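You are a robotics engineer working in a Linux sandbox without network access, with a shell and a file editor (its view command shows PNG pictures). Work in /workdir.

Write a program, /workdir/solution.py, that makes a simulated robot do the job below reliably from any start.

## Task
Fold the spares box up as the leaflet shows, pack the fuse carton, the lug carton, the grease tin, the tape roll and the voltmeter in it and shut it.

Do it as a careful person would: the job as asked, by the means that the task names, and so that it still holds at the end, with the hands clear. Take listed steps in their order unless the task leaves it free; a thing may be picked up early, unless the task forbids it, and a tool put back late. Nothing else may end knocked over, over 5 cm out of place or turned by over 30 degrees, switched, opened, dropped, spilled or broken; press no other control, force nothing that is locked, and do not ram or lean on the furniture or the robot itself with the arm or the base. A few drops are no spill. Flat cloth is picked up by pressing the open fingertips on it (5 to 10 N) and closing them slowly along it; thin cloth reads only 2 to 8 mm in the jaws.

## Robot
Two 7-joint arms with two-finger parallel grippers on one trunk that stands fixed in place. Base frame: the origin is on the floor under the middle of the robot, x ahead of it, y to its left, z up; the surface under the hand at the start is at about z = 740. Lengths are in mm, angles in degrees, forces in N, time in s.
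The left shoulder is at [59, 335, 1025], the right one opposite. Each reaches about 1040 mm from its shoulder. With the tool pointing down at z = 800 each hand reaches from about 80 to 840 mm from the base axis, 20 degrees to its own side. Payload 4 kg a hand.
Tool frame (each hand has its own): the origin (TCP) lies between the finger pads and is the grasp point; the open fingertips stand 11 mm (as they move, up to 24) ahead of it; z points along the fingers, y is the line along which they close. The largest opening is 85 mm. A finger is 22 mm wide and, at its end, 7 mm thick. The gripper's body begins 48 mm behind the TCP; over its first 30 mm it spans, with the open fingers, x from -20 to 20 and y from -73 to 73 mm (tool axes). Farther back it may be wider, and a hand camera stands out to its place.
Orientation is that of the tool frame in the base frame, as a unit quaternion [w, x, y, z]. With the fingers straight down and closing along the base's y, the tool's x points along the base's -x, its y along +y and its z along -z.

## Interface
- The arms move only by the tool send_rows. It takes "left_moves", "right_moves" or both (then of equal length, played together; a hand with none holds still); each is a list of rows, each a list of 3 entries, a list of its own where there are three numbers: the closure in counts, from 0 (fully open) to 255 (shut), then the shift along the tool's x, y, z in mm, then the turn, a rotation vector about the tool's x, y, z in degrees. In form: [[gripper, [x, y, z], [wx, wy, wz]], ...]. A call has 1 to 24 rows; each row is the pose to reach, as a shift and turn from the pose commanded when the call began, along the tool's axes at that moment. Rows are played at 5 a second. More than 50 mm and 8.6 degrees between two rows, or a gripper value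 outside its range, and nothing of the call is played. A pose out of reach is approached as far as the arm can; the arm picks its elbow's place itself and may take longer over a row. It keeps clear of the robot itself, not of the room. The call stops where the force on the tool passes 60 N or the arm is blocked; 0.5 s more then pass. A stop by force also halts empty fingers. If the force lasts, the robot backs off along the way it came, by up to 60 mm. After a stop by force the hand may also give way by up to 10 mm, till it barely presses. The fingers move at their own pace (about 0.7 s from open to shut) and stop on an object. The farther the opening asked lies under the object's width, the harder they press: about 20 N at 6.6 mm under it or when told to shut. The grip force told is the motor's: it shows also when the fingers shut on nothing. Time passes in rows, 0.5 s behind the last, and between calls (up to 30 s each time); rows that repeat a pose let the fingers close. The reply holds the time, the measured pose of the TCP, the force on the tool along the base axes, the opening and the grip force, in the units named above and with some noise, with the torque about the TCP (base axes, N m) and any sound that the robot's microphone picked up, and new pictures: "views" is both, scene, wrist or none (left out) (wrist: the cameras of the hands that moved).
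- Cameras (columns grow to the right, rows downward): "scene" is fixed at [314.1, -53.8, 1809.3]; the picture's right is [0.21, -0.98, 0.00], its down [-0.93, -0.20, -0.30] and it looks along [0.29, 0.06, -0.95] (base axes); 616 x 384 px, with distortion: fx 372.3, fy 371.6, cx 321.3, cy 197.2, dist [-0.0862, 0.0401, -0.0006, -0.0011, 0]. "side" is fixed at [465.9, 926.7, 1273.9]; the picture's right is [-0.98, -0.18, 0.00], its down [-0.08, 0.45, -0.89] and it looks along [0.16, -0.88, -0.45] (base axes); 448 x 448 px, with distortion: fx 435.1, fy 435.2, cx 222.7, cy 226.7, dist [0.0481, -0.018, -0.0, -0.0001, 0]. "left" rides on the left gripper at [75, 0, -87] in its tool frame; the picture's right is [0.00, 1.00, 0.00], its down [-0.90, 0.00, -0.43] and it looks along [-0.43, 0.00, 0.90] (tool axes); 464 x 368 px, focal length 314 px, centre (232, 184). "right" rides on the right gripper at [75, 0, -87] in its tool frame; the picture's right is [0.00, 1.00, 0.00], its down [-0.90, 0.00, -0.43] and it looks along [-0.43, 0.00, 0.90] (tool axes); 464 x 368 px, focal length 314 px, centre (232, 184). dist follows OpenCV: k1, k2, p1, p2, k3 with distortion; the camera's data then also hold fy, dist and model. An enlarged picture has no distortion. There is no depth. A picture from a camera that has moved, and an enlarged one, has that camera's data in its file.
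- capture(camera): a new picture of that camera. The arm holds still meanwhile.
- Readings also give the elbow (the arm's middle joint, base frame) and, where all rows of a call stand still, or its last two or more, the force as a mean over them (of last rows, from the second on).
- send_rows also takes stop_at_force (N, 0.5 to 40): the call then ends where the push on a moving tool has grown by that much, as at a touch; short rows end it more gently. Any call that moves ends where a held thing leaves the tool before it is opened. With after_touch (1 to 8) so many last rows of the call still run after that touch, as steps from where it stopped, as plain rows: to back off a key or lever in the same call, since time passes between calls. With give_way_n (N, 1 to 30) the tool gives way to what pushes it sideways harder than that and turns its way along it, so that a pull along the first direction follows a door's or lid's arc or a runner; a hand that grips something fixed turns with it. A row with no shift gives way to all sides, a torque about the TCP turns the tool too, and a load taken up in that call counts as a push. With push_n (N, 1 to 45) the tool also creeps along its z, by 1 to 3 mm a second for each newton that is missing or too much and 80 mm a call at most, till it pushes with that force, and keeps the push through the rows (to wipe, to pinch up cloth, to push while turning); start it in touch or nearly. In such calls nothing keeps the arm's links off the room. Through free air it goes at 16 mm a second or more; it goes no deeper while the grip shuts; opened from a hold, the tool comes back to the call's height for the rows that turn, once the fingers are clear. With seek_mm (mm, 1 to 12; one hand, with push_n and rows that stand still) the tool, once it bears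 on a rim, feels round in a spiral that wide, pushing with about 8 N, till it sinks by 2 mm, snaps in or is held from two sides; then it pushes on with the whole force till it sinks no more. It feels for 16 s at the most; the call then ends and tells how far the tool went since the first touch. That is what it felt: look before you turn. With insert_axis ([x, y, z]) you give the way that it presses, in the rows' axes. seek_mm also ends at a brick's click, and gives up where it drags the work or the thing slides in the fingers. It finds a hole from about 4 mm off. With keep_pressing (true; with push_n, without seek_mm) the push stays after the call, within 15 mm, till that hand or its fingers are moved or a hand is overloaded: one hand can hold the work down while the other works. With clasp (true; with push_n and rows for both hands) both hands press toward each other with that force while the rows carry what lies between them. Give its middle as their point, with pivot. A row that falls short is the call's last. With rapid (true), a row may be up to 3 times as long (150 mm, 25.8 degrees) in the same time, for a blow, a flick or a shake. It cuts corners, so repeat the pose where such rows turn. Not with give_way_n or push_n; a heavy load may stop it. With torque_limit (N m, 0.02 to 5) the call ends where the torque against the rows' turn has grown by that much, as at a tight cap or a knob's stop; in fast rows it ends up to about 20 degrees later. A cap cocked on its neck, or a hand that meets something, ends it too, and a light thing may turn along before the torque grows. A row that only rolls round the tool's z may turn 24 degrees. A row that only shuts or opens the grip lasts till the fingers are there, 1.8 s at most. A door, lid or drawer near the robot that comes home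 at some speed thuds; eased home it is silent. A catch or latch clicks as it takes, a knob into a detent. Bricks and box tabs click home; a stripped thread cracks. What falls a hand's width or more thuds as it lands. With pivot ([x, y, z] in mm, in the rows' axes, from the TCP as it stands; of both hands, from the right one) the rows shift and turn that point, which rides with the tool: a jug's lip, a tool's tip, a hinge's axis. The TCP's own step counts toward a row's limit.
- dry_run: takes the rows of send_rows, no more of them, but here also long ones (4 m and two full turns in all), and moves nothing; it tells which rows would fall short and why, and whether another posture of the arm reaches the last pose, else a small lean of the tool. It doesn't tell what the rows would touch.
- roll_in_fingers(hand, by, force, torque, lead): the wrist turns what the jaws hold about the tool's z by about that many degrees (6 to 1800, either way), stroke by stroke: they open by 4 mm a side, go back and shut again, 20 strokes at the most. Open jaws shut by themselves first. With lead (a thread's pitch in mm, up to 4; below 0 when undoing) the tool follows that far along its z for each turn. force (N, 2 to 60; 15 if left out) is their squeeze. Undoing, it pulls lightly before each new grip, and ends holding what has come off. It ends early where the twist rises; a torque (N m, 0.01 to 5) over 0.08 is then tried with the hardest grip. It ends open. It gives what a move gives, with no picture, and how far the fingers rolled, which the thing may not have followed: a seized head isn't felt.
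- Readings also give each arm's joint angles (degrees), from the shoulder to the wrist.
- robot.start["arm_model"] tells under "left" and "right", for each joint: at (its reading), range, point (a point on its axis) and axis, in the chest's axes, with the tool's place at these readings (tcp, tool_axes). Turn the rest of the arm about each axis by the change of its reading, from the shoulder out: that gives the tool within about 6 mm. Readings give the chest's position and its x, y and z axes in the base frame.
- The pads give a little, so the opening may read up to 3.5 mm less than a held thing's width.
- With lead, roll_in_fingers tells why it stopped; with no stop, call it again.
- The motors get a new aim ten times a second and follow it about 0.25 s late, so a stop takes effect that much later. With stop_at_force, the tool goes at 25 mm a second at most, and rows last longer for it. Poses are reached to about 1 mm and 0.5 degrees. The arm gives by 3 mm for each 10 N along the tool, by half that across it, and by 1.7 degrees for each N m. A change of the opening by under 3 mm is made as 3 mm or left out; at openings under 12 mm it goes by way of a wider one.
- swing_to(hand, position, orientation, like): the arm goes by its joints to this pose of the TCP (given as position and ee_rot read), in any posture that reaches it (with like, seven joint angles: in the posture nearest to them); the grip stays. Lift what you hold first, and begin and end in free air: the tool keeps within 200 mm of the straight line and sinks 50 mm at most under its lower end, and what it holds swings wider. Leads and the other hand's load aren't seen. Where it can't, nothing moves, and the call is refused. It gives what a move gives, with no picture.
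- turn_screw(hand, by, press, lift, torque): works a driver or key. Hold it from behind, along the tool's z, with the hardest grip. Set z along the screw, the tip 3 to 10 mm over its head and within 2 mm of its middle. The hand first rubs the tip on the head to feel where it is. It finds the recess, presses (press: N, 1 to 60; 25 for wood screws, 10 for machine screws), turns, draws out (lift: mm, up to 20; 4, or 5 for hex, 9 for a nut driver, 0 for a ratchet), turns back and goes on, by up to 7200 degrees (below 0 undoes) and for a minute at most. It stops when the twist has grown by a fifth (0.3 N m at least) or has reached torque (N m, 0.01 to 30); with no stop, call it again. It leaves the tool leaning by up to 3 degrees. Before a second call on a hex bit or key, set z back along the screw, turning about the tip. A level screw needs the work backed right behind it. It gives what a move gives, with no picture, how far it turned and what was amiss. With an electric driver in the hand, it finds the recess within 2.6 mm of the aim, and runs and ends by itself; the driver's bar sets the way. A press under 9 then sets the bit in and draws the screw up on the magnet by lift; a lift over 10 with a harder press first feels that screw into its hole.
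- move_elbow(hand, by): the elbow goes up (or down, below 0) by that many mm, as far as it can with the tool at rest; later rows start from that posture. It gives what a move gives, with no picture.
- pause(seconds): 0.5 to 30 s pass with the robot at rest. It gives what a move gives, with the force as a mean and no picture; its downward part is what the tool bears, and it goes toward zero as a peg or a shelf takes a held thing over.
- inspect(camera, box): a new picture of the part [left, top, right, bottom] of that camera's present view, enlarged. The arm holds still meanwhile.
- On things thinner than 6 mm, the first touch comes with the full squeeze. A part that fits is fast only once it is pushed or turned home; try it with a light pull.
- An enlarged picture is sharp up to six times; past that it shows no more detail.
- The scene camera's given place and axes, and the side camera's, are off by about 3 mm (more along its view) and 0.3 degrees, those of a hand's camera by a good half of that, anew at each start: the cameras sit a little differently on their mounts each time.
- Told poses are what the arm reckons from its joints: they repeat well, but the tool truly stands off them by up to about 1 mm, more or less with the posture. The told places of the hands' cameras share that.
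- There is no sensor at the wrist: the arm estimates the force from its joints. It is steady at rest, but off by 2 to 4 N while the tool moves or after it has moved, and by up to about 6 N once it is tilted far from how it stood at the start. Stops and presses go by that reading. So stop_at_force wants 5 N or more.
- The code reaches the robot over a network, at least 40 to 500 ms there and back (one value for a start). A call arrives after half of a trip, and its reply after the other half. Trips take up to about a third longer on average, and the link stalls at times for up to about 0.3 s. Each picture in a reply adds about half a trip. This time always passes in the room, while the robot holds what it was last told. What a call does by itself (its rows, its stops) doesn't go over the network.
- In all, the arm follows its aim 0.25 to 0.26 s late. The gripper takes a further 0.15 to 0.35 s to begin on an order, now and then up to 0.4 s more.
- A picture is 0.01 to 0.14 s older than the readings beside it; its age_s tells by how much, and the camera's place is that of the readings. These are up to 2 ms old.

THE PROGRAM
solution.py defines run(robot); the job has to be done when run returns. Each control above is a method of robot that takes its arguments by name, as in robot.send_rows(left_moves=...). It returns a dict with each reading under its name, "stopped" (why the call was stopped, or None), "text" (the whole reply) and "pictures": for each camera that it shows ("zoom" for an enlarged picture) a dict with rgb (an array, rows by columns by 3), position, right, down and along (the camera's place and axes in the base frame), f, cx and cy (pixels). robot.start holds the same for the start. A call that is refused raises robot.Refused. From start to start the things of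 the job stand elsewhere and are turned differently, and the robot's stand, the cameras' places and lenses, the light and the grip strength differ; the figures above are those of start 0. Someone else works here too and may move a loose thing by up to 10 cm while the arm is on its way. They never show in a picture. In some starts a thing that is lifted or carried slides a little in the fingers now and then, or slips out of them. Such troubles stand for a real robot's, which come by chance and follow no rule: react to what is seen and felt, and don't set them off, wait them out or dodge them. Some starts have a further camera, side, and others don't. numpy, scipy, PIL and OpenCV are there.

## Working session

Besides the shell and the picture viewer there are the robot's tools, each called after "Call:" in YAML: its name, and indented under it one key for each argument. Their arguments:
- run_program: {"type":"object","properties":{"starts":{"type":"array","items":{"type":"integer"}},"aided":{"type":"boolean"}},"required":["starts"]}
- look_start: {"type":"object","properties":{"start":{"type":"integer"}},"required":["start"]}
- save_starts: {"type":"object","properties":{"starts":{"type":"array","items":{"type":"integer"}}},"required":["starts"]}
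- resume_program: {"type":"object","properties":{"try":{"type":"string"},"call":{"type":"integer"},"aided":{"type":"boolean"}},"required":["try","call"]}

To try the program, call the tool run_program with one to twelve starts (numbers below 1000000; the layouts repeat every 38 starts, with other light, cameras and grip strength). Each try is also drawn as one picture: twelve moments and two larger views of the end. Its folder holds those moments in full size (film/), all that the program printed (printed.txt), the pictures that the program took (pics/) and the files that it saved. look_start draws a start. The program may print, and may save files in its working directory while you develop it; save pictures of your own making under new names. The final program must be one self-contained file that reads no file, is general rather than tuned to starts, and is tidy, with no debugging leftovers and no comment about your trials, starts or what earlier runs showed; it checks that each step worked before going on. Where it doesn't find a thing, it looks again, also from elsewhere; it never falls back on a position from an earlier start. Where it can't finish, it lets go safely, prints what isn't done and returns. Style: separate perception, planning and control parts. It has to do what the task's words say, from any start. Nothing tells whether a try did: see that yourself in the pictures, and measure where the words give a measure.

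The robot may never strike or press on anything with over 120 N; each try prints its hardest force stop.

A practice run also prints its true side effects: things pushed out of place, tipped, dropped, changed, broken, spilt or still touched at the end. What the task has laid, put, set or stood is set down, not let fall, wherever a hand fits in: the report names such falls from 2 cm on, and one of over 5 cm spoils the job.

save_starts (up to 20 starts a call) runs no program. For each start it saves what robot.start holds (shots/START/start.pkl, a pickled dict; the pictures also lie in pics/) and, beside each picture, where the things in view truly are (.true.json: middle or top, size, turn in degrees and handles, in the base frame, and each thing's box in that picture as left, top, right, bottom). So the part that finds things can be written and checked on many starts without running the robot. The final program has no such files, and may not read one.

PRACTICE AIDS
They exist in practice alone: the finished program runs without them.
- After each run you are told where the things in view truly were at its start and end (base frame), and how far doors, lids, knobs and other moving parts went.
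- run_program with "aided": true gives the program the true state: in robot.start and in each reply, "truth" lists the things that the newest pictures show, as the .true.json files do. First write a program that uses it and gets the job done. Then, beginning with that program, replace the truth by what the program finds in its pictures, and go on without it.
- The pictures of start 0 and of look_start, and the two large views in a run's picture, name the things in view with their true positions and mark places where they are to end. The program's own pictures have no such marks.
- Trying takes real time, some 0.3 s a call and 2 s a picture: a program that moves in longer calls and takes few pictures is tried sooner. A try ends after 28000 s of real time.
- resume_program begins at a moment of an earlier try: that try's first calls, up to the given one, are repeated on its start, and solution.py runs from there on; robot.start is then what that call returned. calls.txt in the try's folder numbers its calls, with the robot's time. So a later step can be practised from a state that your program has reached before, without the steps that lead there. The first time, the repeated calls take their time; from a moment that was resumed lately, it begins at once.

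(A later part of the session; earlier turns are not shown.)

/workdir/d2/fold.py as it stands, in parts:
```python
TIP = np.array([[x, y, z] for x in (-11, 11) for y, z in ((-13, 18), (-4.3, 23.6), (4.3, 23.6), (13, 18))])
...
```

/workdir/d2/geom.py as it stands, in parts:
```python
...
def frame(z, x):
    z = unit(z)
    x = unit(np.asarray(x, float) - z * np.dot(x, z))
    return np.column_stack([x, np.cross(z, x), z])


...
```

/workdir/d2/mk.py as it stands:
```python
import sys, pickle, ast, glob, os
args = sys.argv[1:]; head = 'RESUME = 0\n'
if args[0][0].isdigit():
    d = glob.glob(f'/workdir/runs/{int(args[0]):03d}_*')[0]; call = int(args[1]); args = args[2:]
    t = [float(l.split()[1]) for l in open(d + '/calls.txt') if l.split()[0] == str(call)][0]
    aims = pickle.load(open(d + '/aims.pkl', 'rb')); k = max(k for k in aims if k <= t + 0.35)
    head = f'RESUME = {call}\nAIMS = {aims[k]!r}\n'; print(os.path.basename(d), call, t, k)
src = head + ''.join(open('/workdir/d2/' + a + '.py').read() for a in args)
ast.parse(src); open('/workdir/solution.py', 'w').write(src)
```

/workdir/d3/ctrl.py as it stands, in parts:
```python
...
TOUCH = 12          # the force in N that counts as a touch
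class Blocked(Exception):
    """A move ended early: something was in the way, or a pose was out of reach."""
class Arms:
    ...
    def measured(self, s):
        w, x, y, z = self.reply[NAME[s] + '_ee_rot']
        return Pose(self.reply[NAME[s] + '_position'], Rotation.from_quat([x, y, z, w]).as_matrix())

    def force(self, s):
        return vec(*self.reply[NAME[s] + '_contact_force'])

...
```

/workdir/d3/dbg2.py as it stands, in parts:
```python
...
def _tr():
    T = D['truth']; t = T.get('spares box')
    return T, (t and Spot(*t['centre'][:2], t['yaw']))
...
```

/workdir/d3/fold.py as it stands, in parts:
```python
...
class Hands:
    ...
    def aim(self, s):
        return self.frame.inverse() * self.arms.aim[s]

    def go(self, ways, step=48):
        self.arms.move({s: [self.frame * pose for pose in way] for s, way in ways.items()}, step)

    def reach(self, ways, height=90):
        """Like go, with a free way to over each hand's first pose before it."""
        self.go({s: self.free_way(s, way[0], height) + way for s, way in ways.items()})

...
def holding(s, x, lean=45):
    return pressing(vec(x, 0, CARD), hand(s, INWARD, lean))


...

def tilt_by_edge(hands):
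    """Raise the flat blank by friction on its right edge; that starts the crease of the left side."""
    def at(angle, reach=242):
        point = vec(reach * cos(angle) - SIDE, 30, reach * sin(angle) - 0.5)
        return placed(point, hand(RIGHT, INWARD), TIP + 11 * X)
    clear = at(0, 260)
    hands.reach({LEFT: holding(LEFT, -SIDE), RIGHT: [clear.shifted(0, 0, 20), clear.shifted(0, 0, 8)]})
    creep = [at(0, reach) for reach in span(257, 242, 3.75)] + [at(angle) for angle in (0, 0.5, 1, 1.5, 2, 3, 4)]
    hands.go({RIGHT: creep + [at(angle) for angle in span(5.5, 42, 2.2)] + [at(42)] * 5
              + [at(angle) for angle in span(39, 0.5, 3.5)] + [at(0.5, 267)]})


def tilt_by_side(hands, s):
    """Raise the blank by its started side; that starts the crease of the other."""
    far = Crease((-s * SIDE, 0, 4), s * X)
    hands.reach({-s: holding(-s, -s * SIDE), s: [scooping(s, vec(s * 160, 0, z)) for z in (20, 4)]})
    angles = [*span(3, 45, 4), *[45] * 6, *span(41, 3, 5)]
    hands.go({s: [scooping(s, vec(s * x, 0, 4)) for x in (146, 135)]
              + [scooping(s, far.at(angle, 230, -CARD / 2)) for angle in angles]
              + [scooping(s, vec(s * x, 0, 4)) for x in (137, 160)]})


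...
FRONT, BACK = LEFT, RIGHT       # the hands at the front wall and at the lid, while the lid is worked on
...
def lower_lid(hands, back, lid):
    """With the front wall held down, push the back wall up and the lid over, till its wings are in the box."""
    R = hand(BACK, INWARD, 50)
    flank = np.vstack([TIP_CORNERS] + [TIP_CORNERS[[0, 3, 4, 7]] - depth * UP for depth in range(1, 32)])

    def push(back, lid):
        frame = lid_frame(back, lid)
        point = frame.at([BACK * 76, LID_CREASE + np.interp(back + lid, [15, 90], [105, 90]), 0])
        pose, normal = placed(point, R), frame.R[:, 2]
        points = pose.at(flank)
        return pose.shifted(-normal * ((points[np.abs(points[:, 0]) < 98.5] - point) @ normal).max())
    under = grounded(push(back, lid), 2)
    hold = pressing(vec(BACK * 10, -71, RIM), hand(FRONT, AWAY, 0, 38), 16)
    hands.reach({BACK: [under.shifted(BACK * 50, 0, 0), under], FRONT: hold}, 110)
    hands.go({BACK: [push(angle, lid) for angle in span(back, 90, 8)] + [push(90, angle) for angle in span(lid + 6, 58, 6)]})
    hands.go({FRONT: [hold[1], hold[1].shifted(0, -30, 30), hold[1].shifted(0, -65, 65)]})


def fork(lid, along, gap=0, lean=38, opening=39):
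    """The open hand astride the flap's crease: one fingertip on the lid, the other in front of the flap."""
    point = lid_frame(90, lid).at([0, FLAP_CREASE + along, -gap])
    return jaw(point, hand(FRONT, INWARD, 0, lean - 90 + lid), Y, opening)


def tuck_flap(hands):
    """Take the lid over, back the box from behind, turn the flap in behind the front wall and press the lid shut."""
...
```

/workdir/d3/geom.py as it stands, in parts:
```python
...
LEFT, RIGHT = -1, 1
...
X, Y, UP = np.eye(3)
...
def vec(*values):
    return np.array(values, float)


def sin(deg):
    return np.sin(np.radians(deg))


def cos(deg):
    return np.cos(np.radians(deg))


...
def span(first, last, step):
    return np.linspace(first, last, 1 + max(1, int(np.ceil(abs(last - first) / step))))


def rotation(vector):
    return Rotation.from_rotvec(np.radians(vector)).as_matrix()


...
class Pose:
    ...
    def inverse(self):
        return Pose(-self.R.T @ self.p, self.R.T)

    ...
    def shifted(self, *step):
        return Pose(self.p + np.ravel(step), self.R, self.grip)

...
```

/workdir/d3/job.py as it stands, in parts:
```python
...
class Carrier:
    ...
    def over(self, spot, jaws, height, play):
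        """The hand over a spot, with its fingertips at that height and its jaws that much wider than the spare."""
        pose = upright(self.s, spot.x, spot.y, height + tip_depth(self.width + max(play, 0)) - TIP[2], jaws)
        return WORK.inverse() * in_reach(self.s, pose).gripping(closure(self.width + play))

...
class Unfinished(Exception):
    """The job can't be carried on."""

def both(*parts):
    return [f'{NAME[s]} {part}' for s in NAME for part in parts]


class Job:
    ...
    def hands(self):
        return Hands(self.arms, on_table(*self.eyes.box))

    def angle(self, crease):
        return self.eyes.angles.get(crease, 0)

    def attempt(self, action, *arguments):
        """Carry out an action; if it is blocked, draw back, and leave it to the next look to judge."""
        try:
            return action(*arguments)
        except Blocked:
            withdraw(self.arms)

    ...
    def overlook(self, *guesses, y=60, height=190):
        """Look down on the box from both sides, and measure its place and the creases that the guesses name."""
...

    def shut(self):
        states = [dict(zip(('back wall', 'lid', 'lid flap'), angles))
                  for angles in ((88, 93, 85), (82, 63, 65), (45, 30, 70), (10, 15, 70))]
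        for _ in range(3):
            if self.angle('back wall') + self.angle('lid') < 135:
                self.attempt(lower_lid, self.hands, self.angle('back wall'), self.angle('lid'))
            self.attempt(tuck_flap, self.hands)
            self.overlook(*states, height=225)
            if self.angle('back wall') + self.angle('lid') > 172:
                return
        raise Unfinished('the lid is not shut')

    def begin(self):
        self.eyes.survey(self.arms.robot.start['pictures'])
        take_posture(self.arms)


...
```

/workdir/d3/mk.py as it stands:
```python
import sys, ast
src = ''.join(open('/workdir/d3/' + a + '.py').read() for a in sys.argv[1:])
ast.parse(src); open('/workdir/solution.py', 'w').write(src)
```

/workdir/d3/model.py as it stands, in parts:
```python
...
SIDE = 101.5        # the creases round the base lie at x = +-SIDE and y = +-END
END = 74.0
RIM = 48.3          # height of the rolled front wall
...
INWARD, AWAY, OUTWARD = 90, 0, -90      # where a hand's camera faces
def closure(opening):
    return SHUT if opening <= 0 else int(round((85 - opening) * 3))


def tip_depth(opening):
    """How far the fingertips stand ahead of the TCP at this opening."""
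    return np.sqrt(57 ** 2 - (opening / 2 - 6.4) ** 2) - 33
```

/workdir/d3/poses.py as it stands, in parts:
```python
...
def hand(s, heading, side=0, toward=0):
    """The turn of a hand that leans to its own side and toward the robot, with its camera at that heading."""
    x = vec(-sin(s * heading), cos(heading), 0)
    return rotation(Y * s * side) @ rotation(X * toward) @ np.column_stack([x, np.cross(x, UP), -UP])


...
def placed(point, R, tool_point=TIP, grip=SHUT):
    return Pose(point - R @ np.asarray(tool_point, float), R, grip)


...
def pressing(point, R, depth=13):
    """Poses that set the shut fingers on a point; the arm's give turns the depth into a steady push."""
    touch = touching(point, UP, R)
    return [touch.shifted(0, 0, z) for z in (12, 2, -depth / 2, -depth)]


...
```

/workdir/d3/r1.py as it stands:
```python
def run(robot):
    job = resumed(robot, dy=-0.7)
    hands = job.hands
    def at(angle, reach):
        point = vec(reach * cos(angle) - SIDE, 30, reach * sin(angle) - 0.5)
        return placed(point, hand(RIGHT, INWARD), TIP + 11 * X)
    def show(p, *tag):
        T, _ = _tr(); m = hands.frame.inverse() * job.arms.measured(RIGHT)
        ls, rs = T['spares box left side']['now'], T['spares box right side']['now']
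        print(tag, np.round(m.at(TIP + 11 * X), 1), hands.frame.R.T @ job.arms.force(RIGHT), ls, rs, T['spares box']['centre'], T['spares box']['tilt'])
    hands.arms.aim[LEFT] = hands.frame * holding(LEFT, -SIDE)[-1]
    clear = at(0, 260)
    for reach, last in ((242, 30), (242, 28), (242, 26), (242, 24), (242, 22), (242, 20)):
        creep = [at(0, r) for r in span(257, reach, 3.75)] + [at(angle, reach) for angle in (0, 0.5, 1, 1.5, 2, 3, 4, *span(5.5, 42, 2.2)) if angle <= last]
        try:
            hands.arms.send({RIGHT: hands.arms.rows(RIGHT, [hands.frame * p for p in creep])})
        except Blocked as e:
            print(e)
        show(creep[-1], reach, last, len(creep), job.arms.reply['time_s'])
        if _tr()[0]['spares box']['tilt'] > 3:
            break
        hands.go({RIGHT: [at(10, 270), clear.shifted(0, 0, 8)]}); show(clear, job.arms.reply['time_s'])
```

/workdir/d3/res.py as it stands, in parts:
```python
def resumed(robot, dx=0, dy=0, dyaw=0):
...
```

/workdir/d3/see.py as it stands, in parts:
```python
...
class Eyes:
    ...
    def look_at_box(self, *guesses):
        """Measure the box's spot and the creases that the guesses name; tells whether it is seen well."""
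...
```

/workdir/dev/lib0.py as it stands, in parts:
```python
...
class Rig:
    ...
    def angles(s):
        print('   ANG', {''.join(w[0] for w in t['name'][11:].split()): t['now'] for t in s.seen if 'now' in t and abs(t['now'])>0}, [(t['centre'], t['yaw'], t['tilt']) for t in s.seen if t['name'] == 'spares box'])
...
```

Call:
resume_program:
  try: "034_start51"
  call: 46
  aided: true

```text
start 51: the program ran to its end; ended at 89 s after 6 calls; force stops 0; side effects: spares is still touched; spares right side is still touched; picture: runs/041_start51/film.png
truly, at the start (base frame, mm): spares box middle [589.0, -6.0, 741.0], turned -145.0 degrees; fuse carton middle [425.0, 455.0, 749.0], turned -85.0 degrees; spares box inside top [590.0, -7.0, 743.0], turned -145.0 degrees; lug carton middle [538.0, 328.0, 750.0], turned -56.0 degrees; grease tin middle [426.0, 209.0, 749.0], turned -67.0 degrees; tape roll middle [328.0, 86.0, 749.0], turned 4.0 degrees; voltmeter middle [366.0, -142.0, 750.0], turned 131.0 degrees; leaflet middle [785.0, 381.0, 873.0], turned -95.0 degrees; spares box right front ear middle [431.0, 6.0, 741.0], turned to -0.0 degrees (shut 90.0, open 0.0); spares box right side middle [487.0, -76.0, 741.0], turned to 0.0 degrees (shut 90.0, open 0.0); spares box left front ear middle [635.0, 147.0, 741.0], turned to -0.0 degrees (shut 90.0, open 0.0); spares box front wall middle [534.0, 74.0, 741.0], turned to -0.0 degrees (shut 90.0, open 0.0); spares box wall top middle [519.0, 95.0, 741.0], turned to -0.0 degrees (shut 90.0, open 0.0); spares box inner wall middle [505.0, 116.0, 741.0], turned to 0.0 degrees (shut 90.0, open 0.0); spares box right back ear middle [542.0, -155.0, 741.0], turned to 0.0 degrees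 (shut 90.0, open 0.0); spares box back wall middle [644.0, -85.0, 741.0], turned to -0.0 degrees (shut 90.0, open 0.0)
truly, at the end (base frame, mm): spares box middle [494.0, -80.0, 785.0], turned -90.0 degrees; fuse carton middle [425.0, 455.0, 749.0], turned -85.0 degrees; spares box inside top [496.0, -80.0, 787.0], turned -90.0 degrees; lug carton middle [538.0, 328.0, 750.0], turned -56.0 degrees; grease tin middle [426.0, 209.0, 749.0], turned -67.0 degrees; tape roll middle [328.0, 86.0, 749.0], turned 4.0 degrees; voltmeter middle [327.0, -280.0, 750.0], turned 131.0 degrees; spares box left side middle [494.0, 34.0, 741.0], turned to 25.7 degrees (shut 90.0, open 0.0); spares box right side middle [494.0, -191.0, 841.0], turned to 5.9 degrees (shut 90.0, open 0.0); spares box right back ear middle [590.0, -191.0, 841.0], turned to 0.1 degrees (shut 90.0, open 0.0); spares box left back ear middle [590.0, 33.0, 742.0], turned to 0.9 degrees (shut 90.0, open 0.0); spares box left front ear middle [395.0, 34.0, 742.0], turned to 0.1 degrees (shut 90.0, open 0.0); spares box right front ear middle [395.0, -191.0, 841.0], turned to -0.0 degrees (shut 90.0, open 0.0); spares box back wall middle [591.0, -79.0, 788.0], turned to 7.0 degrees (shut 90.0, open 0.0); spares box front wall middle [397.0, -80.0, 786.0], turned to 2.9 degrees (shut 90.0, open 0.0); spares box wall top middle [372.0, -79.0, 787.0], turned to -0.1 degrees (shut 90.0, open 0.0)
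truly, parts that move: spares box right front ear turns from 90 (shut) to 0 (open) degrees: -0 at the start, -0 to 0.1 on the way, -0 at the end; spares box right side turns from 90 (shut) to 0 (open) degrees: 0 at the start, -0.1 to 5.9 on the way, 5.9 at the end; spares box left front ear turns from 90 (shut) to 0 (open) degrees: -0 at the start, -0 to 0.1 on the way, 0.1 at the end; spares box front wall turns from 90 (shut) to 0 (open) degrees: -0 at the start, -0 to 2.9 on the way, 2.9 at the end; spares box wall top turns from 90 (shut) to 0 (open) degrees: -0 at the start, -0.1 to -0 on the way, -0.1 at the end; spares box inner wall turns from 90 (shut) to 0 (open) degrees: 0 at the start, 0 to 0 on the way, -0 at the end; spares box right back ear turns from 90 (shut) to 0 (open) degrees: 0 at the start, 0 to 0.1 on the way, 0.1 at the end; spares box back wall turns from 90 (shut) to 0 (open) degrees: -0 at the start, -0 to 7 on the way, 7 at the end
(242, 30, 24, 82.2) [109.8  29.7 117.8] [-0.2 -0.1  0.7] 2.0 0.3 [494.0, -91.0, 741.0] 0
(83.5,) [158.1  30.7   7.6] [ 0.4 -0.3  0.9] 2.0 0.3 [494.0, -91.0, 741.0] 0
(242, 28, 23, 88.8) [120.   30.3 110.2] [ 8.3 -1.3  2.1] 25.7 5.9 [494.0, -80.0, 785.0] 26
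```

```bash
cd /workdir; python - <<'EOF'
s=open('d3/r1.py').read()
s=s.replace("((242, 30), (242, 28), (242, 26), (242, 24), (242, 22), (242, 20))","((242, 28),)")
s=s.replace("""            break
""","""            for a in (28, 29, 30, 32, 34, 36, 39, 42):
                hands.go({RIGHT: [at(a, reach)]}); show(at(a, reach), a, _tr()[0]['spares box right side']['centre'])
            break
""")
open('d3/r1.py','w').write(s)
EOF
python d3/mk.py geom model see poses plan ctrl fold job dbg dbg2 res r1
```

```text
(no output)
```

Call:
resume_program:
  try: "034_start51"
  call: 46
  aided: true

```text
start 51: the program ran to its end; ended at 84 s after 5 calls; force stops 0; side effects: spares is still touched; picture: runs/042_start51/film.png
truly, at the start (base frame, mm): spares box middle [589.0, -6.0, 741.0], turned -145.0 degrees; fuse carton middle [425.0, 455.0, 749.0], turned -85.0 degrees; spares box inside top [590.0, -7.0, 743.0], turned -145.0 degrees; lug carton middle [538.0, 328.0, 750.0], turned -56.0 degrees; grease tin middle [426.0, 209.0, 749.0], turned -67.0 degrees; tape roll middle [328.0, 86.0, 749.0], turned 4.0 degrees; voltmeter middle [366.0, -142.0, 750.0], turned 131.0 degrees; leaflet middle [785.0, 381.0, 873.0], turned -95.0 degrees; spares box right front ear middle [431.0, 6.0, 741.0], turned to -0.0 degrees (shut 90.0, open 0.0); spares box right side middle [487.0, -76.0, 741.0], turned to 0.0 degrees (shut 90.0, open 0.0); spares box left front ear middle [635.0, 147.0, 741.0], turned to -0.0 degrees (shut 90.0, open 0.0); spares box front wall middle [534.0, 74.0, 741.0], turned to -0.0 degrees (shut 90.0, open 0.0); spares box wall top middle [519.0, 95.0, 741.0], turned to -0.0 degrees (shut 90.0, open 0.0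); spares box inner wall middle [505.0, 116.0, 741.0], turned to 0.0 degrees (shut 90.0, open 0.0); spares box right back ear middle [542.0, -155.0, 741.0], turned to 0.0 degrees (shut 90.0, open 0.0); spares box back wall middle [644.0, -85.0, 741.0], turned to -0.0 degrees (shut 90.0, open 0.0)
truly, at the end (base frame, mm): spares box middle [494.0, -91.0, 741.0], turned -90.0 degrees; fuse carton middle [425.0, 455.0, 749.0], turned -85.0 degrees; spares box inside top [496.0, -91.0, 743.0], turned -90.0 degrees; lug carton middle [538.0, 328.0, 750.0], turned -56.0 degrees; grease tin middle [426.0, 209.0, 749.0], turned -67.0 degrees; tape roll middle [328.0, 86.0, 749.0], turned 4.0 degrees; voltmeter middle [327.0, -280.0, 750.0], turned 131.0 degrees; spares box left side middle [494.0, 33.0, 742.0], turned to 1.8 degrees (shut 90.0, open 0.0); spares box right side middle [494.0, -215.0, 742.0], turned to 0.6 degrees (shut 90.0, open 0.0); spares box right back ear middle [590.0, -215.0, 742.0], turned to 1.2 degrees (shut 90.0, open 0.0); spares box left back ear middle [590.0, 33.0, 742.0], turned to 0.5 degrees (shut 90.0, open 0.0); spares box left front ear middle [395.0, 33.0, 742.0], turned to 0.1 degrees (shut 90.0, open 0.0); spares box right front ear middle [395.0, -215.0, 742.0], turned to 0.0 degrees (shut 90.0, open 0.0); spares box front wall middle [397.0, -91.0, 742.0], turned to 0.6 degrees (shut 90.0, open 0.0); spares box back wall middle [591.0, -91.0, 742.0], turned to 0.5 degrees (shut 90.0, open 0.0); spares box wall top middle [371.0, -91.0, 742.0], turned to -0.1 degrees (shut 90.0, open 0.0)
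truly, parts that move: spares box right front ear turns from 90 (shut) to 0 (open) degrees: -0 at the start, -0 to 0.1 on the way, 0 at the end; spares box right side turns from 90 (shut) to 0 (open) degrees: 0 at the start, -0.1 to 0.6 on the way, 0.6 at the end; spares box left front ear turns from 90 (shut) to 0 (open) degrees: -0 at the start, -0 to 0.1 on the way, 0.1 at the end; spares box front wall turns from 90 (shut) to 0 (open) degrees: -0 at the start, -0 to 0.6 on the way, 0.6 at the end; spares box wall top turns from 90 (shut) to 0 (open) degrees: -0 at the start, -0.1 to -0 on the way, -0.1 at the end; spares box inner wall turns from 90 (shut) to 0 (open) degrees: 0 at the start, 0 to 0 on the way, 0 at the end; spares box right back ear turns from 90 (shut) to 0 (open) degrees: 0 at the start, 0 to 1.2 on the way, 1.2 at the end; spares box back wall turns from 90 (shut) to 0 (open) degrees: -0 at the start, -0 to 0.5 on the way, 0.5 at the end
(242, 28, 23, 82.0) [113.8  30.  110.1] [0.4 0.3 0.8] 1.8 0.6 [494.0, -91.0, 741.0] 0
(84.0,) [157.4  31.1   8.1] [-0.4  0.   0.4] 1.8 0.6 [494.0, -91.0, 741.0] 0
```

```bash
cd /workdir; cat > d3/r1.py <<'EOF'

def run(robot):
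    job = resumed(robot, dy=-0.7)
    hands = job.hands
    def at(angle, reach=242, turn=8, roll=0):
        point = vec(reach * cos(angle) - SIDE + max(0, -42 * sin(turn)), 35, reach * sin(angle) - 0.5)
        return placed(point, rotation(UP * turn) @ hand(RIGHT, INWARD, 0, roll), [11, 21, tip_depth(36)], closure(36))
    def show(*tag):
        T, _ = _tr(); m = hands.frame.inverse() * job.arms.measured(RIGHT)
        ls, rs = T['spares box left side']['now'], T['spares box right side']['now']
        print(tag, np.round(m.at([11, 21, tip_depth(36)]), 1), np.round(m.at([11, -21, tip_depth(36)]), 1), hands.frame.R.T @ job.arms.force(RIGHT), ls, rs, T['spares box']['tilt'], 'edge z %.1f' % (1.5 + 203 * sin(ls) + 45.8 * sin(ls + rs)))
    hands.arms.aim[LEFT] = hands.frame * holding(LEFT, -SIDE)[-1]
    clear = at(0, 260)
    hands.go({RIGHT: [clear.shifted(0, 0, 8)] * 7})
    hands.go({RIGHT: [at(0, r) for r in span(257, 242, 3.75)] + [at(angle) for angle in (0, 0.5, 1, 2, 3.5, 5)]}); show('lift')
    hands.go({RIGHT: [at(5, roll=r) for r in (4, 8, 12, 16)]}); show('roll')
    hands.go({RIGHT: [at(5, roll=16, turn=t) for t in (4, 0, -4, -8)]}); show('turn')
    for a, b in ((5, 16), (16, 28), (28, 42)):
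        hands.go({RIGHT: [at(x, roll=16, turn=-8) for x in span(a, b, 2.5)]}); show(b)
    hands.go({RIGHT: [at(x, roll=16, turn=-8) for x in span(42, 4, 3.5)] + [at(4, 267, -8, 16)]}); show(b)
EOF
python d3/mk.py geom model see poses plan ctrl fold job dbg dbg2 res r1
```

```text
(no output)
```

Call:
resume_program:
  try: "034_start51"
  call: 46
  aided: true

```text
start 51: the program ran to its end; ended at 94 s after 11 calls; force stops 0; side effects: spares is still touched; picture: runs/043_start51/film.png
truly, at the start (base frame, mm): spares box middle [589.0, -6.0, 741.0], turned -145.0 degrees; fuse carton middle [425.0, 455.0, 749.0], turned -85.0 degrees; spares box inside top [590.0, -7.0, 743.0], turned -145.0 degrees; lug carton middle [538.0, 328.0, 750.0], turned -56.0 degrees; grease tin middle [426.0, 209.0, 749.0], turned -67.0 degrees; tape roll middle [328.0, 86.0, 749.0], turned 4.0 degrees; voltmeter middle [366.0, -142.0, 750.0], turned 131.0 degrees; leaflet middle [785.0, 381.0, 873.0], turned -95.0 degrees; spares box right front ear middle [431.0, 6.0, 741.0], turned to -0.0 degrees (shut 90.0, open 0.0); spares box right side middle [487.0, -76.0, 741.0], turned to 0.0 degrees (shut 90.0, open 0.0); spares box left front ear middle [635.0, 147.0, 741.0], turned to -0.0 degrees (shut 90.0, open 0.0); spares box front wall middle [534.0, 74.0, 741.0], turned to -0.0 degrees (shut 90.0, open 0.0); spares box wall top middle [519.0, 95.0, 741.0], turned to -0.0 degrees (shut 90.0, open 0.0); spares box inner wall middle [505.0, 116.0, 741.0], turned to 0.0 degrees (shut 90.0, open 0.0); spares box right back ear middle [542.0, -155.0, 741.0], turned to 0.0 degrees (shut 90.0, open 0.0); spares box back wall middle [644.0,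 -85.0, 741.0], turned to -0.0 degrees (shut 90.0, open 0.0)
truly, at the end (base frame, mm): spares box middle [494.0, -90.0, 741.0], turned -90.0 degrees; fuse carton middle [425.0, 455.0, 749.0], turned -85.0 degrees; spares box inside top [496.0, -90.0, 743.0], turned -90.0 degrees; lug carton middle [538.0, 328.0, 750.0], turned -56.0 degrees; grease tin middle [426.0, 209.0, 749.0], turned -67.0 degrees; tape roll middle [328.0, 86.0, 749.0], turned 4.0 degrees; voltmeter middle [327.0, -280.0, 750.0], turned 131.0 degrees; spares box left side middle [494.0, 33.0, 748.0], turned to 17.3 degrees (shut 90.0, open 0.0); spares box right side middle [494.0, -215.0, 742.0], turned to 1.0 degrees (shut 90.0, open 0.0); spares box left back ear middle [590.0, 32.0, 749.0], turned to 1.3 degrees (shut 90.0, open 0.0); spares box left front ear middle [395.0, 33.0, 748.0], turned to 0.1 degrees (shut 90.0, open 0.0); spares box right back ear middle [590.0, -214.0, 742.0], turned to -0.0 degrees (shut 90.0, open 0.0); spares box right front ear middle [395.0, -214.0, 742.0], turned to -0.0 degrees (shut 90.0, open 0.0); spares box front wall middle [397.0, -90.0, 742.0], turned to 0.8 degrees (shut 90.0, open 0.0); spares box back wall middle [591.0, -91.0, 741.0], turned to 0.2 degrees (shut 90.0, open 0.0); spares box wall top middle [371.0, -90.0, 742.0], turned to -0.0 degrees (shut 90.0, open 0.0)
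truly, parts that move: spares box right front ear turns from 90 (shut) to 0 (open) degrees: -0 at the start, -0 to 0.1 on the way, -0 at the end; spares box right side turns from 90 (shut) to 0 (open) degrees: 0 at the start, -0.1 to 8.9 on the way, 1 at the end; spares box left front ear turns from 90 (shut) to 0 (open) degrees: -0 at the start, -0 to 0.1 on the way, 0.1 at the end; spares box front wall turns from 90 (shut) to 0 (open) degrees: -0 at the start, -0 to 3.4 on the way, 0.8 at the end; spares box wall top turns from 90 (shut) to 0 (open) degrees: -0 at the start, -0 to -0 on the way, -0 at the end; spares box inner wall turns from 90 (shut) to 0 (open) degrees: 0 at the start, 0 to 0 on the way, 0 at the end; spares box right back ear turns from 90 (shut) to 0 (open) degrees: 0 at the start, 0 to 0.1 on the way, -0 at the end; spares box back wall turns from 90 (shut) to 0 (open) degrees: -0 at the start, -0 to 11.8 on the way, 0.2 at the end
('lift',) [144.9  35.4  19.5] [150.4  -6.3  19.5] [ 7.1  1.1 -0.9] 4.1 2.3 4 edge z 21.1
('roll',) [144.9  35.6  19.8] [150.3  -4.4   8.2] [ 5.6  0.8 -0.9] 4.1 2.6 4 edge z 21.4
('turn',) [150.8  35.4  19.4] [145.3  -4.6   7.7] [10.6 -0.2 -0.5] 4.0 2.6 4 edge z 20.9
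(16,) [142.9  34.9  65.6] [137.4  -5.1  53.9] [9.8 0.1 1.4] 14.5 5.2 14 edge z 67.8
(28,) [124.1  34.6 113.4] [118.6  -5.4 101.9] [10.5  0.2  3.7] 26.1 6.9 26 edge z 115.8
(42,) [ 89.1  34.1 163. ] [ 83.7  -5.9 151.5] [ 8.5 -1.8  4. ] 40.0 8.9 40 edge z 166.5
(42,) [169.6  34.8  18.3] [164.1  -5.2   6.6] [-0.2  0.4  0.2] 17.3 1.0 0 edge z 76.2
```

```bash
cd /workdir; python - <<'EOF'
s=open('d3/fold.py').read()
i=s.index('def tilt_by_edge'); j=s.index('def tilt_by_side')
s=s[:i]+'''def tilt_by_edge(hands):
    """Raise the flat blank by its right edge; that starts the crease of the left side.

    One fingertip lifts the edge a little by friction. The hand then rolls, so that the other finger
    hangs lower, and turns that one against the edge, which can no longer slip off its end.
    """
    def at(angle, turn=8, roll=0, reach=241):
        point = vec(reach * cos(angle) - SIDE + max(0, -42 * sin(turn)), 35, reach * sin(angle) - 0.5)
        R = rotation(UP * turn) @ hand(RIGHT, INWARD, 0, roll)
        return placed(point, R, [11, 21, tip_depth(36)], closure(36))
    hands.reach({LEFT: holding(LEFT, -SIDE), RIGHT: [at(0, reach=260).shifted(0, 0, z) for z in (20, 8)]})
    lift = [at(0, reach=reach) for reach in span(257, 241, 4)] + [at(angle) for angle in (0, 0.5, 1, 2, 3.5, 5)]
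    change = [at(5, 8, roll) for roll in (4, 8, 12, 16)] + [at(5, turn, 16) for turn in (4, 0, -4, -8)]
    tilt = [at(angle, -8, min(16, 3 * angle)) for angle in (*span(7, 42, 2.5), *[42] * 5, *span(39, 0.5, 3.5))]
    hands.go({RIGHT: lift + change + tilt + [at(0.5, -8, 0, 267)]})


'''+s[j:]
old=s[s.index("    hold = pressing(vec(BACK * 10, -71, RIM)"):s.index("def fork(")]
new='''    hold = [placed(vec(BACK * 10, -END, RIM + z), hand(FRONT, AWAY, 0, 38), TIP - 5 * X) for z in (12, 2, -7, -14)]
    hands.reach({BACK: [under.shifted(BACK * 50, 0, 0), under], FRONT: hold}, 110)
    for way in [push(angle, lid) for angle in span(back, 90, 8)], [push(90, angle) for angle in span(lid + 6, 58, 6)]:
        if hands.arms.force(FRONT)[2] < TOUCH:
            raise Blocked('the front wall is not held')
        hands.go({BACK: way})
    hands.go({FRONT: [hold[1], hold[1].shifted(0, -30, 30), hold[1].shifted(0, -65, 65)]})


'''
s=s.replace(old,new)
open('d3/fold.py','w').write(s)
open('d3/r1.py','w').write('''
def run(robot):
    job = resumed(robot, dx=3)
    job.eyes.angles.update({'front wall': 89, 'wall top': 82, 'inner wall': 97, 'lid flap': 59, 'lid': 0, **dict.fromkeys(both('side', 'front ear', 'back ear', 'lid wing'), 89)})
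    lower_lid(job.hands, job.angle('back wall'), 0)
    box = job.eyes.box
    job.eyes.look_at_box({'back wall': 90, 'lid': 56}, {'back wall': 17, 'lid': 0})
    job.eyes.box = box
    job.shut()
''')
EOF
python d3/mk.py geom model see poses plan ctrl fold job dbg dbg2 res r1; cat tmp/show.py | head -40
```

```text
import sys,pickle,cv2,numpy as np,glob
def sheet(ims,W=1400):
    rows,cur=[],[]
    for i in ims:
        if cur and sum(a.shape[1] for a in cur)+i.shape[1]>W: rows.append(cur); cur=[]
        cur.append(i)
    rows.append(cur); out=[]
    for r in rows:
        H=max(a.shape[0] for a in r); out.append(np.hstack([np.pad(a,((0,H-a.shape[0]),(0,0),(0,0))) for a in r]))
    w=max(r.shape[1] for r in out)
    return np.vstack([np.pad(r,((0,0),(0,w-r.shape[1]),(0,0))) for r in out])
if __name__=='__main__':
    ims=[]
    for a in sys.argv[1:]:
        run,st,n,*c=a.split(':')
        d=pickle.load(open(f'/workdir/runs/{int(run):03d}_start{st}/look{int(n):02d}.pkl','rb'))
        for k,p in d['pictures'].items():
            if (k[0] in c[0]) if c else k!='scene':
                im=np.ascontiguousarray(p['rgb'][:,:,::-1]); cv2.putText(im,f'{st}:{n} {k}',(4,16),0,0.5,(0,255,255),1); ims.append(im)
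    cv2.imwrite('/workdir/tmp/a.png',sheet(ims))
```

Call:
resume_program:
  try: "034_start38"
  call: 214
  aided: true

```text
start 38: the program ran to its end; ended at 448 s after 19 calls; force stops 0; side effects: none; picture: runs/044_start38/film.png
truly, at the start (base frame, mm): spares box middle [515.0, -73.0, 741.0], turned -80.0 degrees; fuse carton middle [511.0, 184.0, 749.0], turned 29.0 degrees; spares box inside top [517.0, -72.0, 743.0], turned -80.0 degrees; lug carton middle [663.0, 295.0, 750.0], turned 3.0 degrees; grease tin middle [597.0, 187.0, 749.0], turned 16.0 degrees; tape roll middle [417.0, -280.0, 749.0], turned 30.0 degrees; voltmeter middle [690.0, -243.0, 750.0], turned 143.0 degrees; spares box right front ear middle [438.0, -212.0, 741.0], turned to -0.0 degrees (shut 90.0, open 0.0); spares box front wall middle [420.0, -89.0, 741.0], turned to -0.0 degrees (shut 90.0, open 0.0); spares box wall top middle [394.0, -93.0, 741.0], turned to -0.0 degrees (shut 90.0, open 0.0); spares box inner wall middle [369.0, -98.0, 741.0], turned to -0.0 degrees (shut 90.0, open 0.0); spares box right side middle [536.0, -195.0, 741.0], turned to 0.0 degrees (shut 90.0, open 0.0); spares box left side middle [494.0, 50.0, 741.0], turned to 0.0 degrees (shut 90.0, open 0.0); spares box left back ear middle [589.0, 66.0, 741.0], turned to 0.0 degrees (shut 90.0, open 0.0); spares box left front ear middle [396.0, 33.0, 741.0], turned to -0.0 degrees (shut 90.0, open 0.0); spares box right back ear middle [631.0, -178.0, 741.0], turned to 0.0 degrees (shut 90.0, open 0.0)
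truly, at the end (base frame, mm): spares box middle [492.0, -83.0, 741.0], turned -89.0 degrees; fuse carton middle [463.0, -127.0, 752.0], turned 91.0 degrees; spares box inside top [493.0, -83.0, 743.0], turned -89.0 degrees; lug carton middle [461.0, -41.0, 753.0], turned 90.0 degrees; grease tin middle [515.0, -22.0, 752.0], turned 102.0 degrees; tape roll middle [516.0, -80.0, 752.0], turned 31.0 degrees; voltmeter middle [516.0, -143.0, 753.0], turned -180.0 degrees; spares box right back ear middle [563.0, -159.0, 764.0], turned to 89.6 degrees (shut 90.0, open 0.0); spares box left back ear middle [562.0, -6.0, 764.0], turned to 89.6 degrees (shut 90.0, open 0.0); spares box right lid wing middle [498.0, -180.0, 767.0], turned to 89.2 degrees (shut 90.0, open 0.0); spares box left lid wing middle [495.0, 14.0, 767.0], turned to 90.0 degrees (shut 90.0, open 0.0); spares box right side middle [493.0, -185.0, 764.0], turned to 89.6 degrees (shut 90.0, open 0.0); spares box left side middle [491.0, 19.0, 764.0], turned to 89.6 degrees (shut 90.0, open 0.0); spares box lid middle [499.0, -83.0, 784.0], turned to 94.8 degrees (shut 90.0, open 0.0); spares box back wall middle [567.0, -82.0, 764.0], turned to 87.3 degrees (shut 90.0, open 0.0); spares box right front ear middle [422.0, -157.0, 764.0], turned to 89.6 degrees (shut 90.0, open 0.0)
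truly, parts that move: spares box right front ear turns from 90 (shut) to 0 (open) degrees: -0 at the start, -33.4 to 150.8 on the way, 89.6 at the end; spares box front wall turns from 90 (shut) to 0 (open) degrees: -0 at the start, -0 to 90.8 on the way, 89.4 at the end; spares box wall top turns from 90 (shut) to 0 (open) degrees: -0 at the start, -0 to 87.8 on the way, 81.9 at the end; spares box inner wall turns from 90 (shut) to 0 (open) degrees: -0 at the start, -0 to 110.2 on the way, 97.1 at the end; spares box right side turns from 90 (shut) to 0 (open) degrees: 0 at the start, -0.1 to 148 on the way, 89.6 at the end; spares box left side turns from 90 (shut) to 0 (open) degrees: 0 at the start, -0.1 to 146.7 on the way, 89.6 at the end; spares box left back ear turns from 90 (shut) to 0 (open) degrees: 0 at the start, -27.9 to 152.9 on the way, 89.6 at the end; spares box left front ear turns from 90 (shut) to 0 (open) degrees: -0 at the start, -27.9 to 154 on the way, 89.6 at the end
```

```bash
cd /workdir; cut -c1-250 runs/044_start38/log.txt | sed -e 's/ r[fb]e=[0-9]*//g; s/ l[fb]e=[0-9]*//g; s/ [lr]s=[0-9]*//g'; python tmp/show.py 44:38:1 44:38:2
```

```text
> lower_lid 15.8 0
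#4 416s send_ L(11,-67,53) F(-3,-7,28) j25,49,25,-115 R(76,229,10) F(1,2,-2) j-76,30,70,87 wt=82 fw=91 iw=97 rlw=89 lf=58 B497,-83,741/-89/0 
#5 419s send_ L(11,-67,53) F(-3,-6,27) j25,49,25,-115 R(76,90,137) F(0,3,-2) j-80,29,56,70 wt=82 rlw=89 fw=91 iw=97 l=9 lf=58 B497,-83,741/-89/0 
#6 422s send_ L(10,-67,53) F(-2,-6,28) j25,49,25,-115 R(75,6,106) F(1,3,0) j-78,31,44,67 wt=82 rlw=89 fw=91 iw=97 lf=58 l=56 B497,-84,741/-89/0 
#7 423s send_ L(9,-132,118) F(2,-2,1) j21,44,37,-111 R(75,6,105) F(1,1,1) j-78,31,44,67 rlw=89 lf=58 l=56 wt=82 fw=89 iw=97 B497,-84,741/-89/0 
look1 #9 423s/710 look_at_box B(498,-86,-89)e(1,-2,-0) True q6 bw=91/16 l=55/56 clicks=0 [0.5]
> tuck_flap
#10 428s send_ L(-1,-55,93) F(3,-2,1) op39 j-42,52,58,-2 R(75,6,105) F(1,0,-1) j-78,31,44,67 lf=60 rlw=89 wt=82 l=65 iw=97 fw=89 B497,-84,741/-89/0 
#11 429s send_ L(-1,-55,94) F(2,-2,1) op39 j-42,52,58,-2 R(75,76,124) F(1,0,-0) j-80,30,54,69 lf=60 wt=82 l=64 iw=97 fw=89 rlw=89 B497,-84,741/-89/0 
#12 432s send_ L(-1,-55,93) F(1,1,1) op39 j-42,52,58,-2 R(-2,88,19) F(-1,2,-1) j-38,10,39,-19 lf=60 bw=90 wt=82 l=64 iw=97 fw=89 B497,-84,741/-89/0 
#13 435s send_ L(-1,-37,57) F(0,-6,4) op39 j-30,69,49,-23 R(-2,89,20) F(0,5,-1) j-38,10,39,-19 bw=87 lf=114 wt=82 iw=97 l=82 fw=89 B499,-84,741/-89/0 
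#14 438s send_ L(0,-52,35) F(-0,-1,2) op75 j-45,44,61,11 R(-1,93,19) F(-0,2,-2) j-38,10,39,-19 wt=82 bw=88 iw=97 lf=85 fw=89 l=94 B492,-83,741/-89/0 
#15 442s pause L(0,-51,35) F(-0,-0,2) op75 j-45,44,61,12 R(-1,93,19) F(-0,1,-2) j-38,10,39,-19 wt=82 bw=87 iw=97 lf=85 fw=89 l=95 B492,-83,741/-89/0 
#16 444s send_ L(0,-82,224) F(1,-2,-0) op75 j-52,34,83,16 R(159,94,219) F(1,1,-1) j-48,6,70,-9 wt=82 l=95 iw=97 fw=89 lf=85 rlw=89 B492,-83,741/-89/0 
#17 447s send_ L(-100,68,225) F(1,-1,-0) j-74,25,52,48 R(101,68,225) F(1,1,-1) j-94,39,71,52 rlw=89 llw=90 l=95 bw=87 B492,-83,741/-89/0 
look2 #19 447s/767 look_at_box B(492,-84,-89)e(-0,-1,-0) True q66 bw=98/87 l=79/95 lf=70/85 clicks=0 [1.4]
```

View /workdir/tmp/a.png

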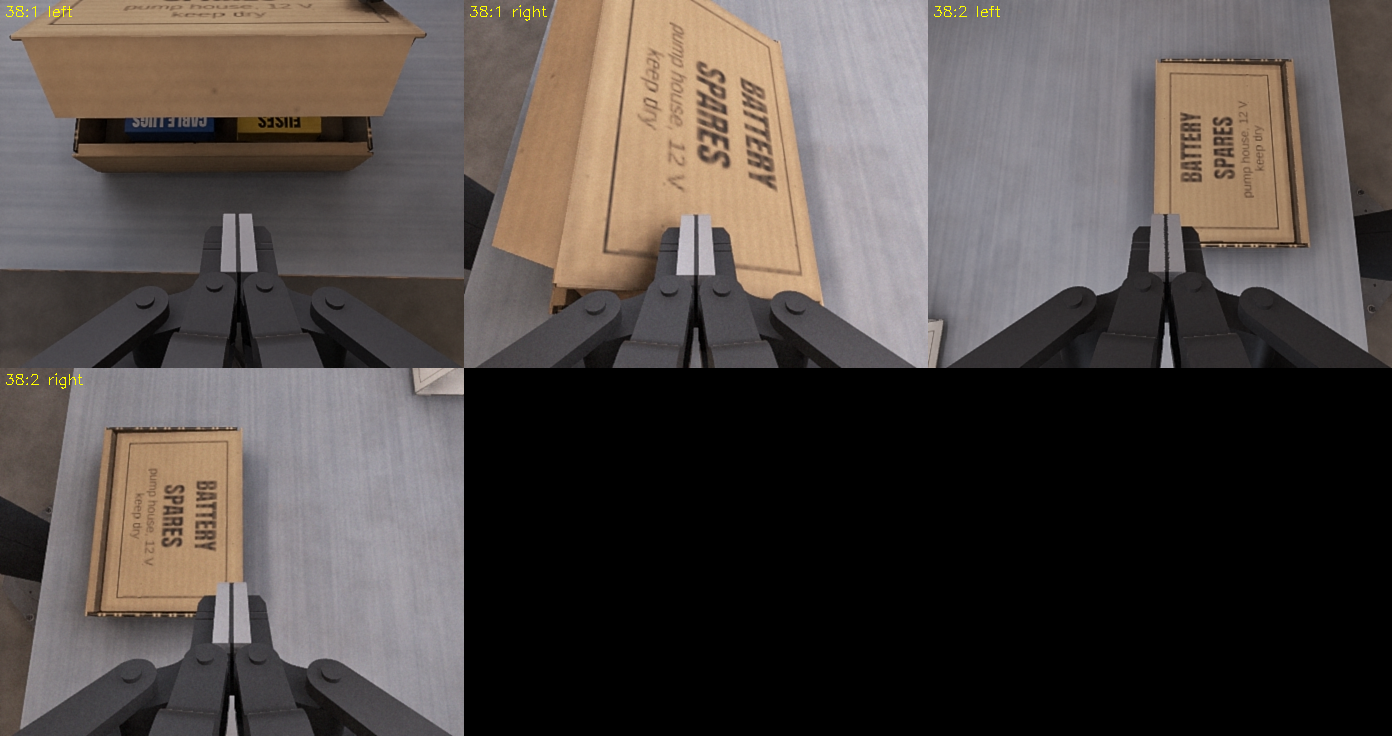

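```bash
cd /workdir; grep -h "look_at_box.* lf=.*" runs/03[1-4]_*/log.txt | grep " l=" | cut -c1-140
```

```text
look52 #267 468s/789 look_at_box B(494,-58,272)e(0,-1,0) True q0.7 bw=88/89 l=93/93 lf=85/87 clicks=2 [0.3]
look49 #260 523s/878 look_at_box B(452,-8,269)e(-10,-4,-2) True q0.4 bw=5/47 l=84/32 lf=73/89 clicks=2 [1.2]
look50 #273 560s/997 look_at_box B(323,-83,242)e(89,99,-78) False q0.3 bw=54/5 l=59/18 lf=35/88 clicks=2 [1.0]
look51 #276 565s/1013 look_at_box B(299,-67,239)e(66,115,-82) False q0.2 bw=24/5 l=114/18 lf=18/88 clicks=2 [1.0]
look52 #279 568s/1024 look_at_box B(299,-67,239)e(66,115,-82) False q0.1 bw=24/5 l=114/18 lf=18/88 clicks=2 [1.1]
look51 #261 548s/862 look_at_box B(482,-56,272)e(2,-1,0) True q0.7 bw=88/87 l=93/95 lf=85/84 clicks=2 [0.4]
look45 #245 534s/887 look_at_box B(480,-168,272)e(-0,-0,0) True q0.7 bw=87/88 l=93/94 lf=85/85 clicks=2 [0.3]
look46 #241 501s/779 look_at_box B(490,-179,272)e(-2,-0,0) True q0.7 bw=86/88 l=93/93 lf=85/86 clicks=2 [0.3]
look1 #13 525s/794 look_at_box B(486,-86,-89)e(0,2,-1) True q48 bw=110/89 l=93/93 lf=65/87 clicks=0 [1.5]
look42 #227 446s/825 look_at_box B(498,-83,271)e(106,60,32) False q0 bw=16/7 l=-99/-0 lf=59/64 clicks=2 [2.9]
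look43 #230 452s/838 look_at_box B(498,-83,271)e(106,60,32) False q0 bw=16/7 l=-99/-0 lf=59/64 clicks=2 [3.3]
look44 #233 457s/850 look_at_box B(498,-83,271)e(106,60,32) False q0 bw=16/7 l=-99/-0 lf=59/64 clicks=2 [3.1]
look37 #205 416s/771 look_at_box B(484,-50,271)e(2,0,-0) True q69 bw=88/87 l=93/95 lf=85/84 clicks=2 [1.5]
look47 #246 434s/774 look_at_box B(493,-54,271)e(0,0,-0) True q71 bw=86/87 l=93/95 lf=85/84 clicks=2 [1.6]
look38 #210 454s/875 look_at_box B(495,-52,270)e(3,0,0) True q66 bw=89/87 l=88/95 lf=70/84 clicks=2 [1.6]
look42 #223 474s/801 look_at_box B(494,-63,271)e(1,0,0) True q75 bw=86/87 l=93/95 lf=85/85 clicks=2 [1.6]
look48 #251 439s/817 look_at_box B(494,-58,272)e(2,0,1) True q68 bw=89/88 l=90/95 lf=70/84 clicks=2 [1.5]
look40 #214 393s/697 look_at_box B(499,-69,272)e(49,18,-2) False q0 bw=18/-30 l=-99/-14 lf=56/22 clicks=2 [2.7]
look41 #217 397s/707 look_at_box B(499,-69,272)e(49,18,-2) False q0 bw=18/-30 l=-99/-14 lf=56/22 clicks=2 [3.2]
look42 #220 402s/716 look_at_box B(499,-69,272)e(49,18,-2) False q0 bw=18/-30 l=-99/-14 lf=56/22 clicks=2 [3.0]
look47 #247 489s/865 look_at_box B(485,-96,271)e(-3,-0,0) True q70 bw=86/89 l=93/93 lf=85/87 clicks=2 [1.5]
look45 #234 544s/906 look_at_box B(491,-50,272)e(0,0,-0) True q71 bw=87/87 l=91/95 lf=70/84 clicks=2 [1.7]
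look47 #246 444s/779 look_at_box B(494,-115,272)e(4,1,-0) True q75 bw=102/88 l=73/94 lf=69/86 clicks=2 [1.5]
look53 #276 529s/912 look_at_box B(326,-17,253)e(4,0,-1) True q72 bw=10/10 l=0/-1 lf=63/59 clicks=2 [3.3]
look54 #290 568s/971 look_at_box B(326,-17,253)e(-17,-67,-29) False q0 bw=10/10 l=0/-0 lf=63/59 clicks=2 [2.8]
look55 #293 573s/979 look_at_box B(326,-17,253)e(-17,-67,-29) False q0 bw=10/10 l=0/-0 lf=63/59 clicks=2 [3.3]
look56 #296 579s/988 look_at_box B(326,-17,253)e(-17,-67,-29) False q0 bw=10/10 l=0/-0 lf=63/59 clicks=2 [3.1]
```

```bash
cd /workdir; python - <<'EOF'
s=open('d3/job.py').read()
i=s.index('    def shut(self):'); j=s.index('    def begin(self):')
s=s[:i]+'''    def lid_turn(self):
        """How far the lid has come over: 0 when it lies flat on the table, 180 when it is shut."""
        return self.angle('back wall') + self.angle('lid')

    def close_lid(self):
        """One try at shutting the box; the flap is tucked in only once the lid is seen to have come over."""
        if self.lid_turn() < 130:
            lower_lid(self.hands, self.angle('back wall'), self.angle('lid'))
            if not self.eyes.look_at_box(*LID_STATES[1:]) or self.lid_turn() < 130:
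                raise Blocked('the lid has not come over')
        tuck_flap(self.hands)

    def shut(self):
        for _ in range(3):
            self.attempt(self.close_lid)
            self.overlook(*LID_STATES, height=225)
            if self.lid_turn() > 170 and self.angle('lid flap') > 55:
                return
        raise Unfinished('the lid is not shut')

'''+s[j:]
s=s.replace('''def both(*parts):''','''LID_STATES = [dict(zip(('back wall', 'lid', 'lid flap'), angles))
              for angles in ((88, 93, 85), (88, 58, 62), (45, 30, 70), (10, 15, 70))]


def both(*parts):''')
open('d3/job.py','w').write(s)
open('d3/r1.py','w').write('''
def run(robot):
    job = resumed(robot, dx=-3, dy=2)
    job.eyes.angles.update({'front wall': 89, 'wall top': 82, 'inner wall': 97, 'lid flap': 59, 'lid': 0, **dict.fromkeys(both('side', 'front ear', 'back ear', 'lid wing'), 89)})
    job.shut()
''')
EOF
python d3/mk.py geom model see poses plan ctrl fold job dbg dbg2 res r1
```

```text
(no output)
```

Call:
resume_program:
  try: "034_start48"
  call: 201
  aided: true

```text
start 48: the program ran to its end; ended at 395 s after 19 calls; force stops 0; side effects: none; picture: runs/045_start48/film.png
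truly, at the start (base frame, mm): spares box middle [538.0, -73.0, 741.0], turned -66.0 degrees; fuse carton middle [509.0, 311.0, 749.0], turned 97.0 degrees; spares box inside top [540.0, -72.0, 743.0], turned -66.0 degrees; lug carton middle [628.0, 259.0, 750.0], turned 105.0 degrees; grease tin middle [714.0, 200.0, 749.0], turned 71.0 degrees; tape roll middle [672.0, -416.0, 749.0], turned -26.0 degrees; voltmeter middle [708.0, -296.0, 750.0], turned -156.0 degrees; spares box right front ear middle [499.0, -226.0, 741.0], turned to -0.0 degrees (shut 90.0, open 0.0); spares box right side middle [589.0, -186.0, 741.0], turned to 0.0 degrees (shut 90.0, open 0.0); spares box right back ear middle [677.0, -146.0, 741.0], turned to 0.0 degrees (shut 90.0, open 0.0); spares box front wall middle [450.0, -112.0, 741.0], turned to -0.0 degrees (shut 90.0, open 0.0); spares box wall top middle [426.0, -123.0, 741.0], turned to -0.0 degrees (shut 90.0, open 0.0); spares box inner wall middle [403.0, -133.0, 741.0], turned to -0.0 degrees (shut 90.0, open 0.0); spares box back wall middle [626.0, -33.0, 741.0], turned to -0.0 degrees (shut 90.0, open 0.0); spares box right lid wing middle [759.0, -98.0, 741.0], turned to 0.0 degrees (shut 90.0, open 0.0); spares box left side middle [487.0, 41.0, 741.0], turned to 0.0 degrees (shut 90.0, open 0.0)
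truly, at the end (base frame, mm): spares box middle [496.0, -66.0, 741.0], turned -88.0 degrees; fuse carton middle [467.0, -112.0, 752.0], turned 93.0 degrees; spares box inside top [498.0, -66.0, 743.0], turned -88.0 degrees; lug carton middle [463.0, -26.0, 753.0], turned 93.0 degrees; grease tin middle [518.0, -4.0, 752.0], turned 68.0 degrees; tape roll middle [518.0, -63.0, 752.0], turned -19.0 degrees; voltmeter middle [523.0, -126.0, 753.0], turned -178.0 degrees; spares box right back ear middle [570.0, -139.0, 764.0], turned to 89.4 degrees (shut 90.0, open 0.0); spares box left back ear middle [563.0, 13.0, 764.0], turned to 89.4 degrees (shut 90.0, open 0.0); spares box left lid wing middle [496.0, 31.0, 767.0], turned to 91.8 degrees (shut 90.0, open 0.0); spares box right lid wing middle [505.0, -163.0, 767.0], turned to 90.2 degrees (shut 90.0, open 0.0); spares box left side middle [491.0, 36.0, 764.0], turned to 89.4 degrees (shut 90.0, open 0.0); spares box right side middle [500.0, -168.0, 764.0], turned to 89.4 degrees (shut 90.0, open 0.0); spares box lid middle [503.0, -66.0, 784.0], turned to 94.2 degrees (shut 90.0, open 0.0); spares box back wall middle [571.0, -63.0, 764.0], turned to 87.5 degrees (shut 90.0, open 0.0); spares box left front ear middle [422.0, 4.0, 764.0], turned to 89.6 degrees (shut 90.0, open 0.0)
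truly, parts that move: spares box right front ear turns from 90 (shut) to 0 (open) degrees: -0 at the start, -30 to 152.9 on the way, 89.6 at the end; spares box right side turns from 90 (shut) to 0 (open) degrees: 0 at the start, -0.1 to 147.3 on the way, 89.4 at the end; spares box right back ear turns from 90 (shut) to 0 (open) degrees: 0 at the start, -29.9 to 152.1 on the way, 89.4 at the end; spares box front wall turns from 90 (shut) to 0 (open) degrees: -0 at the start, -0 to 90.8 on the way, 89.4 at the end; spares box wall top turns from 90 (shut) to 0 (open) degrees: -0 at the start, -0 to 87.4 on the way, 83.6 at the end; spares box inner wall turns from 90 (shut) to 0 (open) degrees: -0 at the start, -0 to 109.2 on the way, 95.4 at the end; spares box back wall turns from 90 (shut) to 0 (open) degrees: -0 at the start, -0.2 to 90.4 on the way, 87.5 at the end; spares box right lid wing turns from 90 (shut) to 0 (open) degrees: 0 at the start, 0 to 158.2 on the way, 90.2 at the end
```

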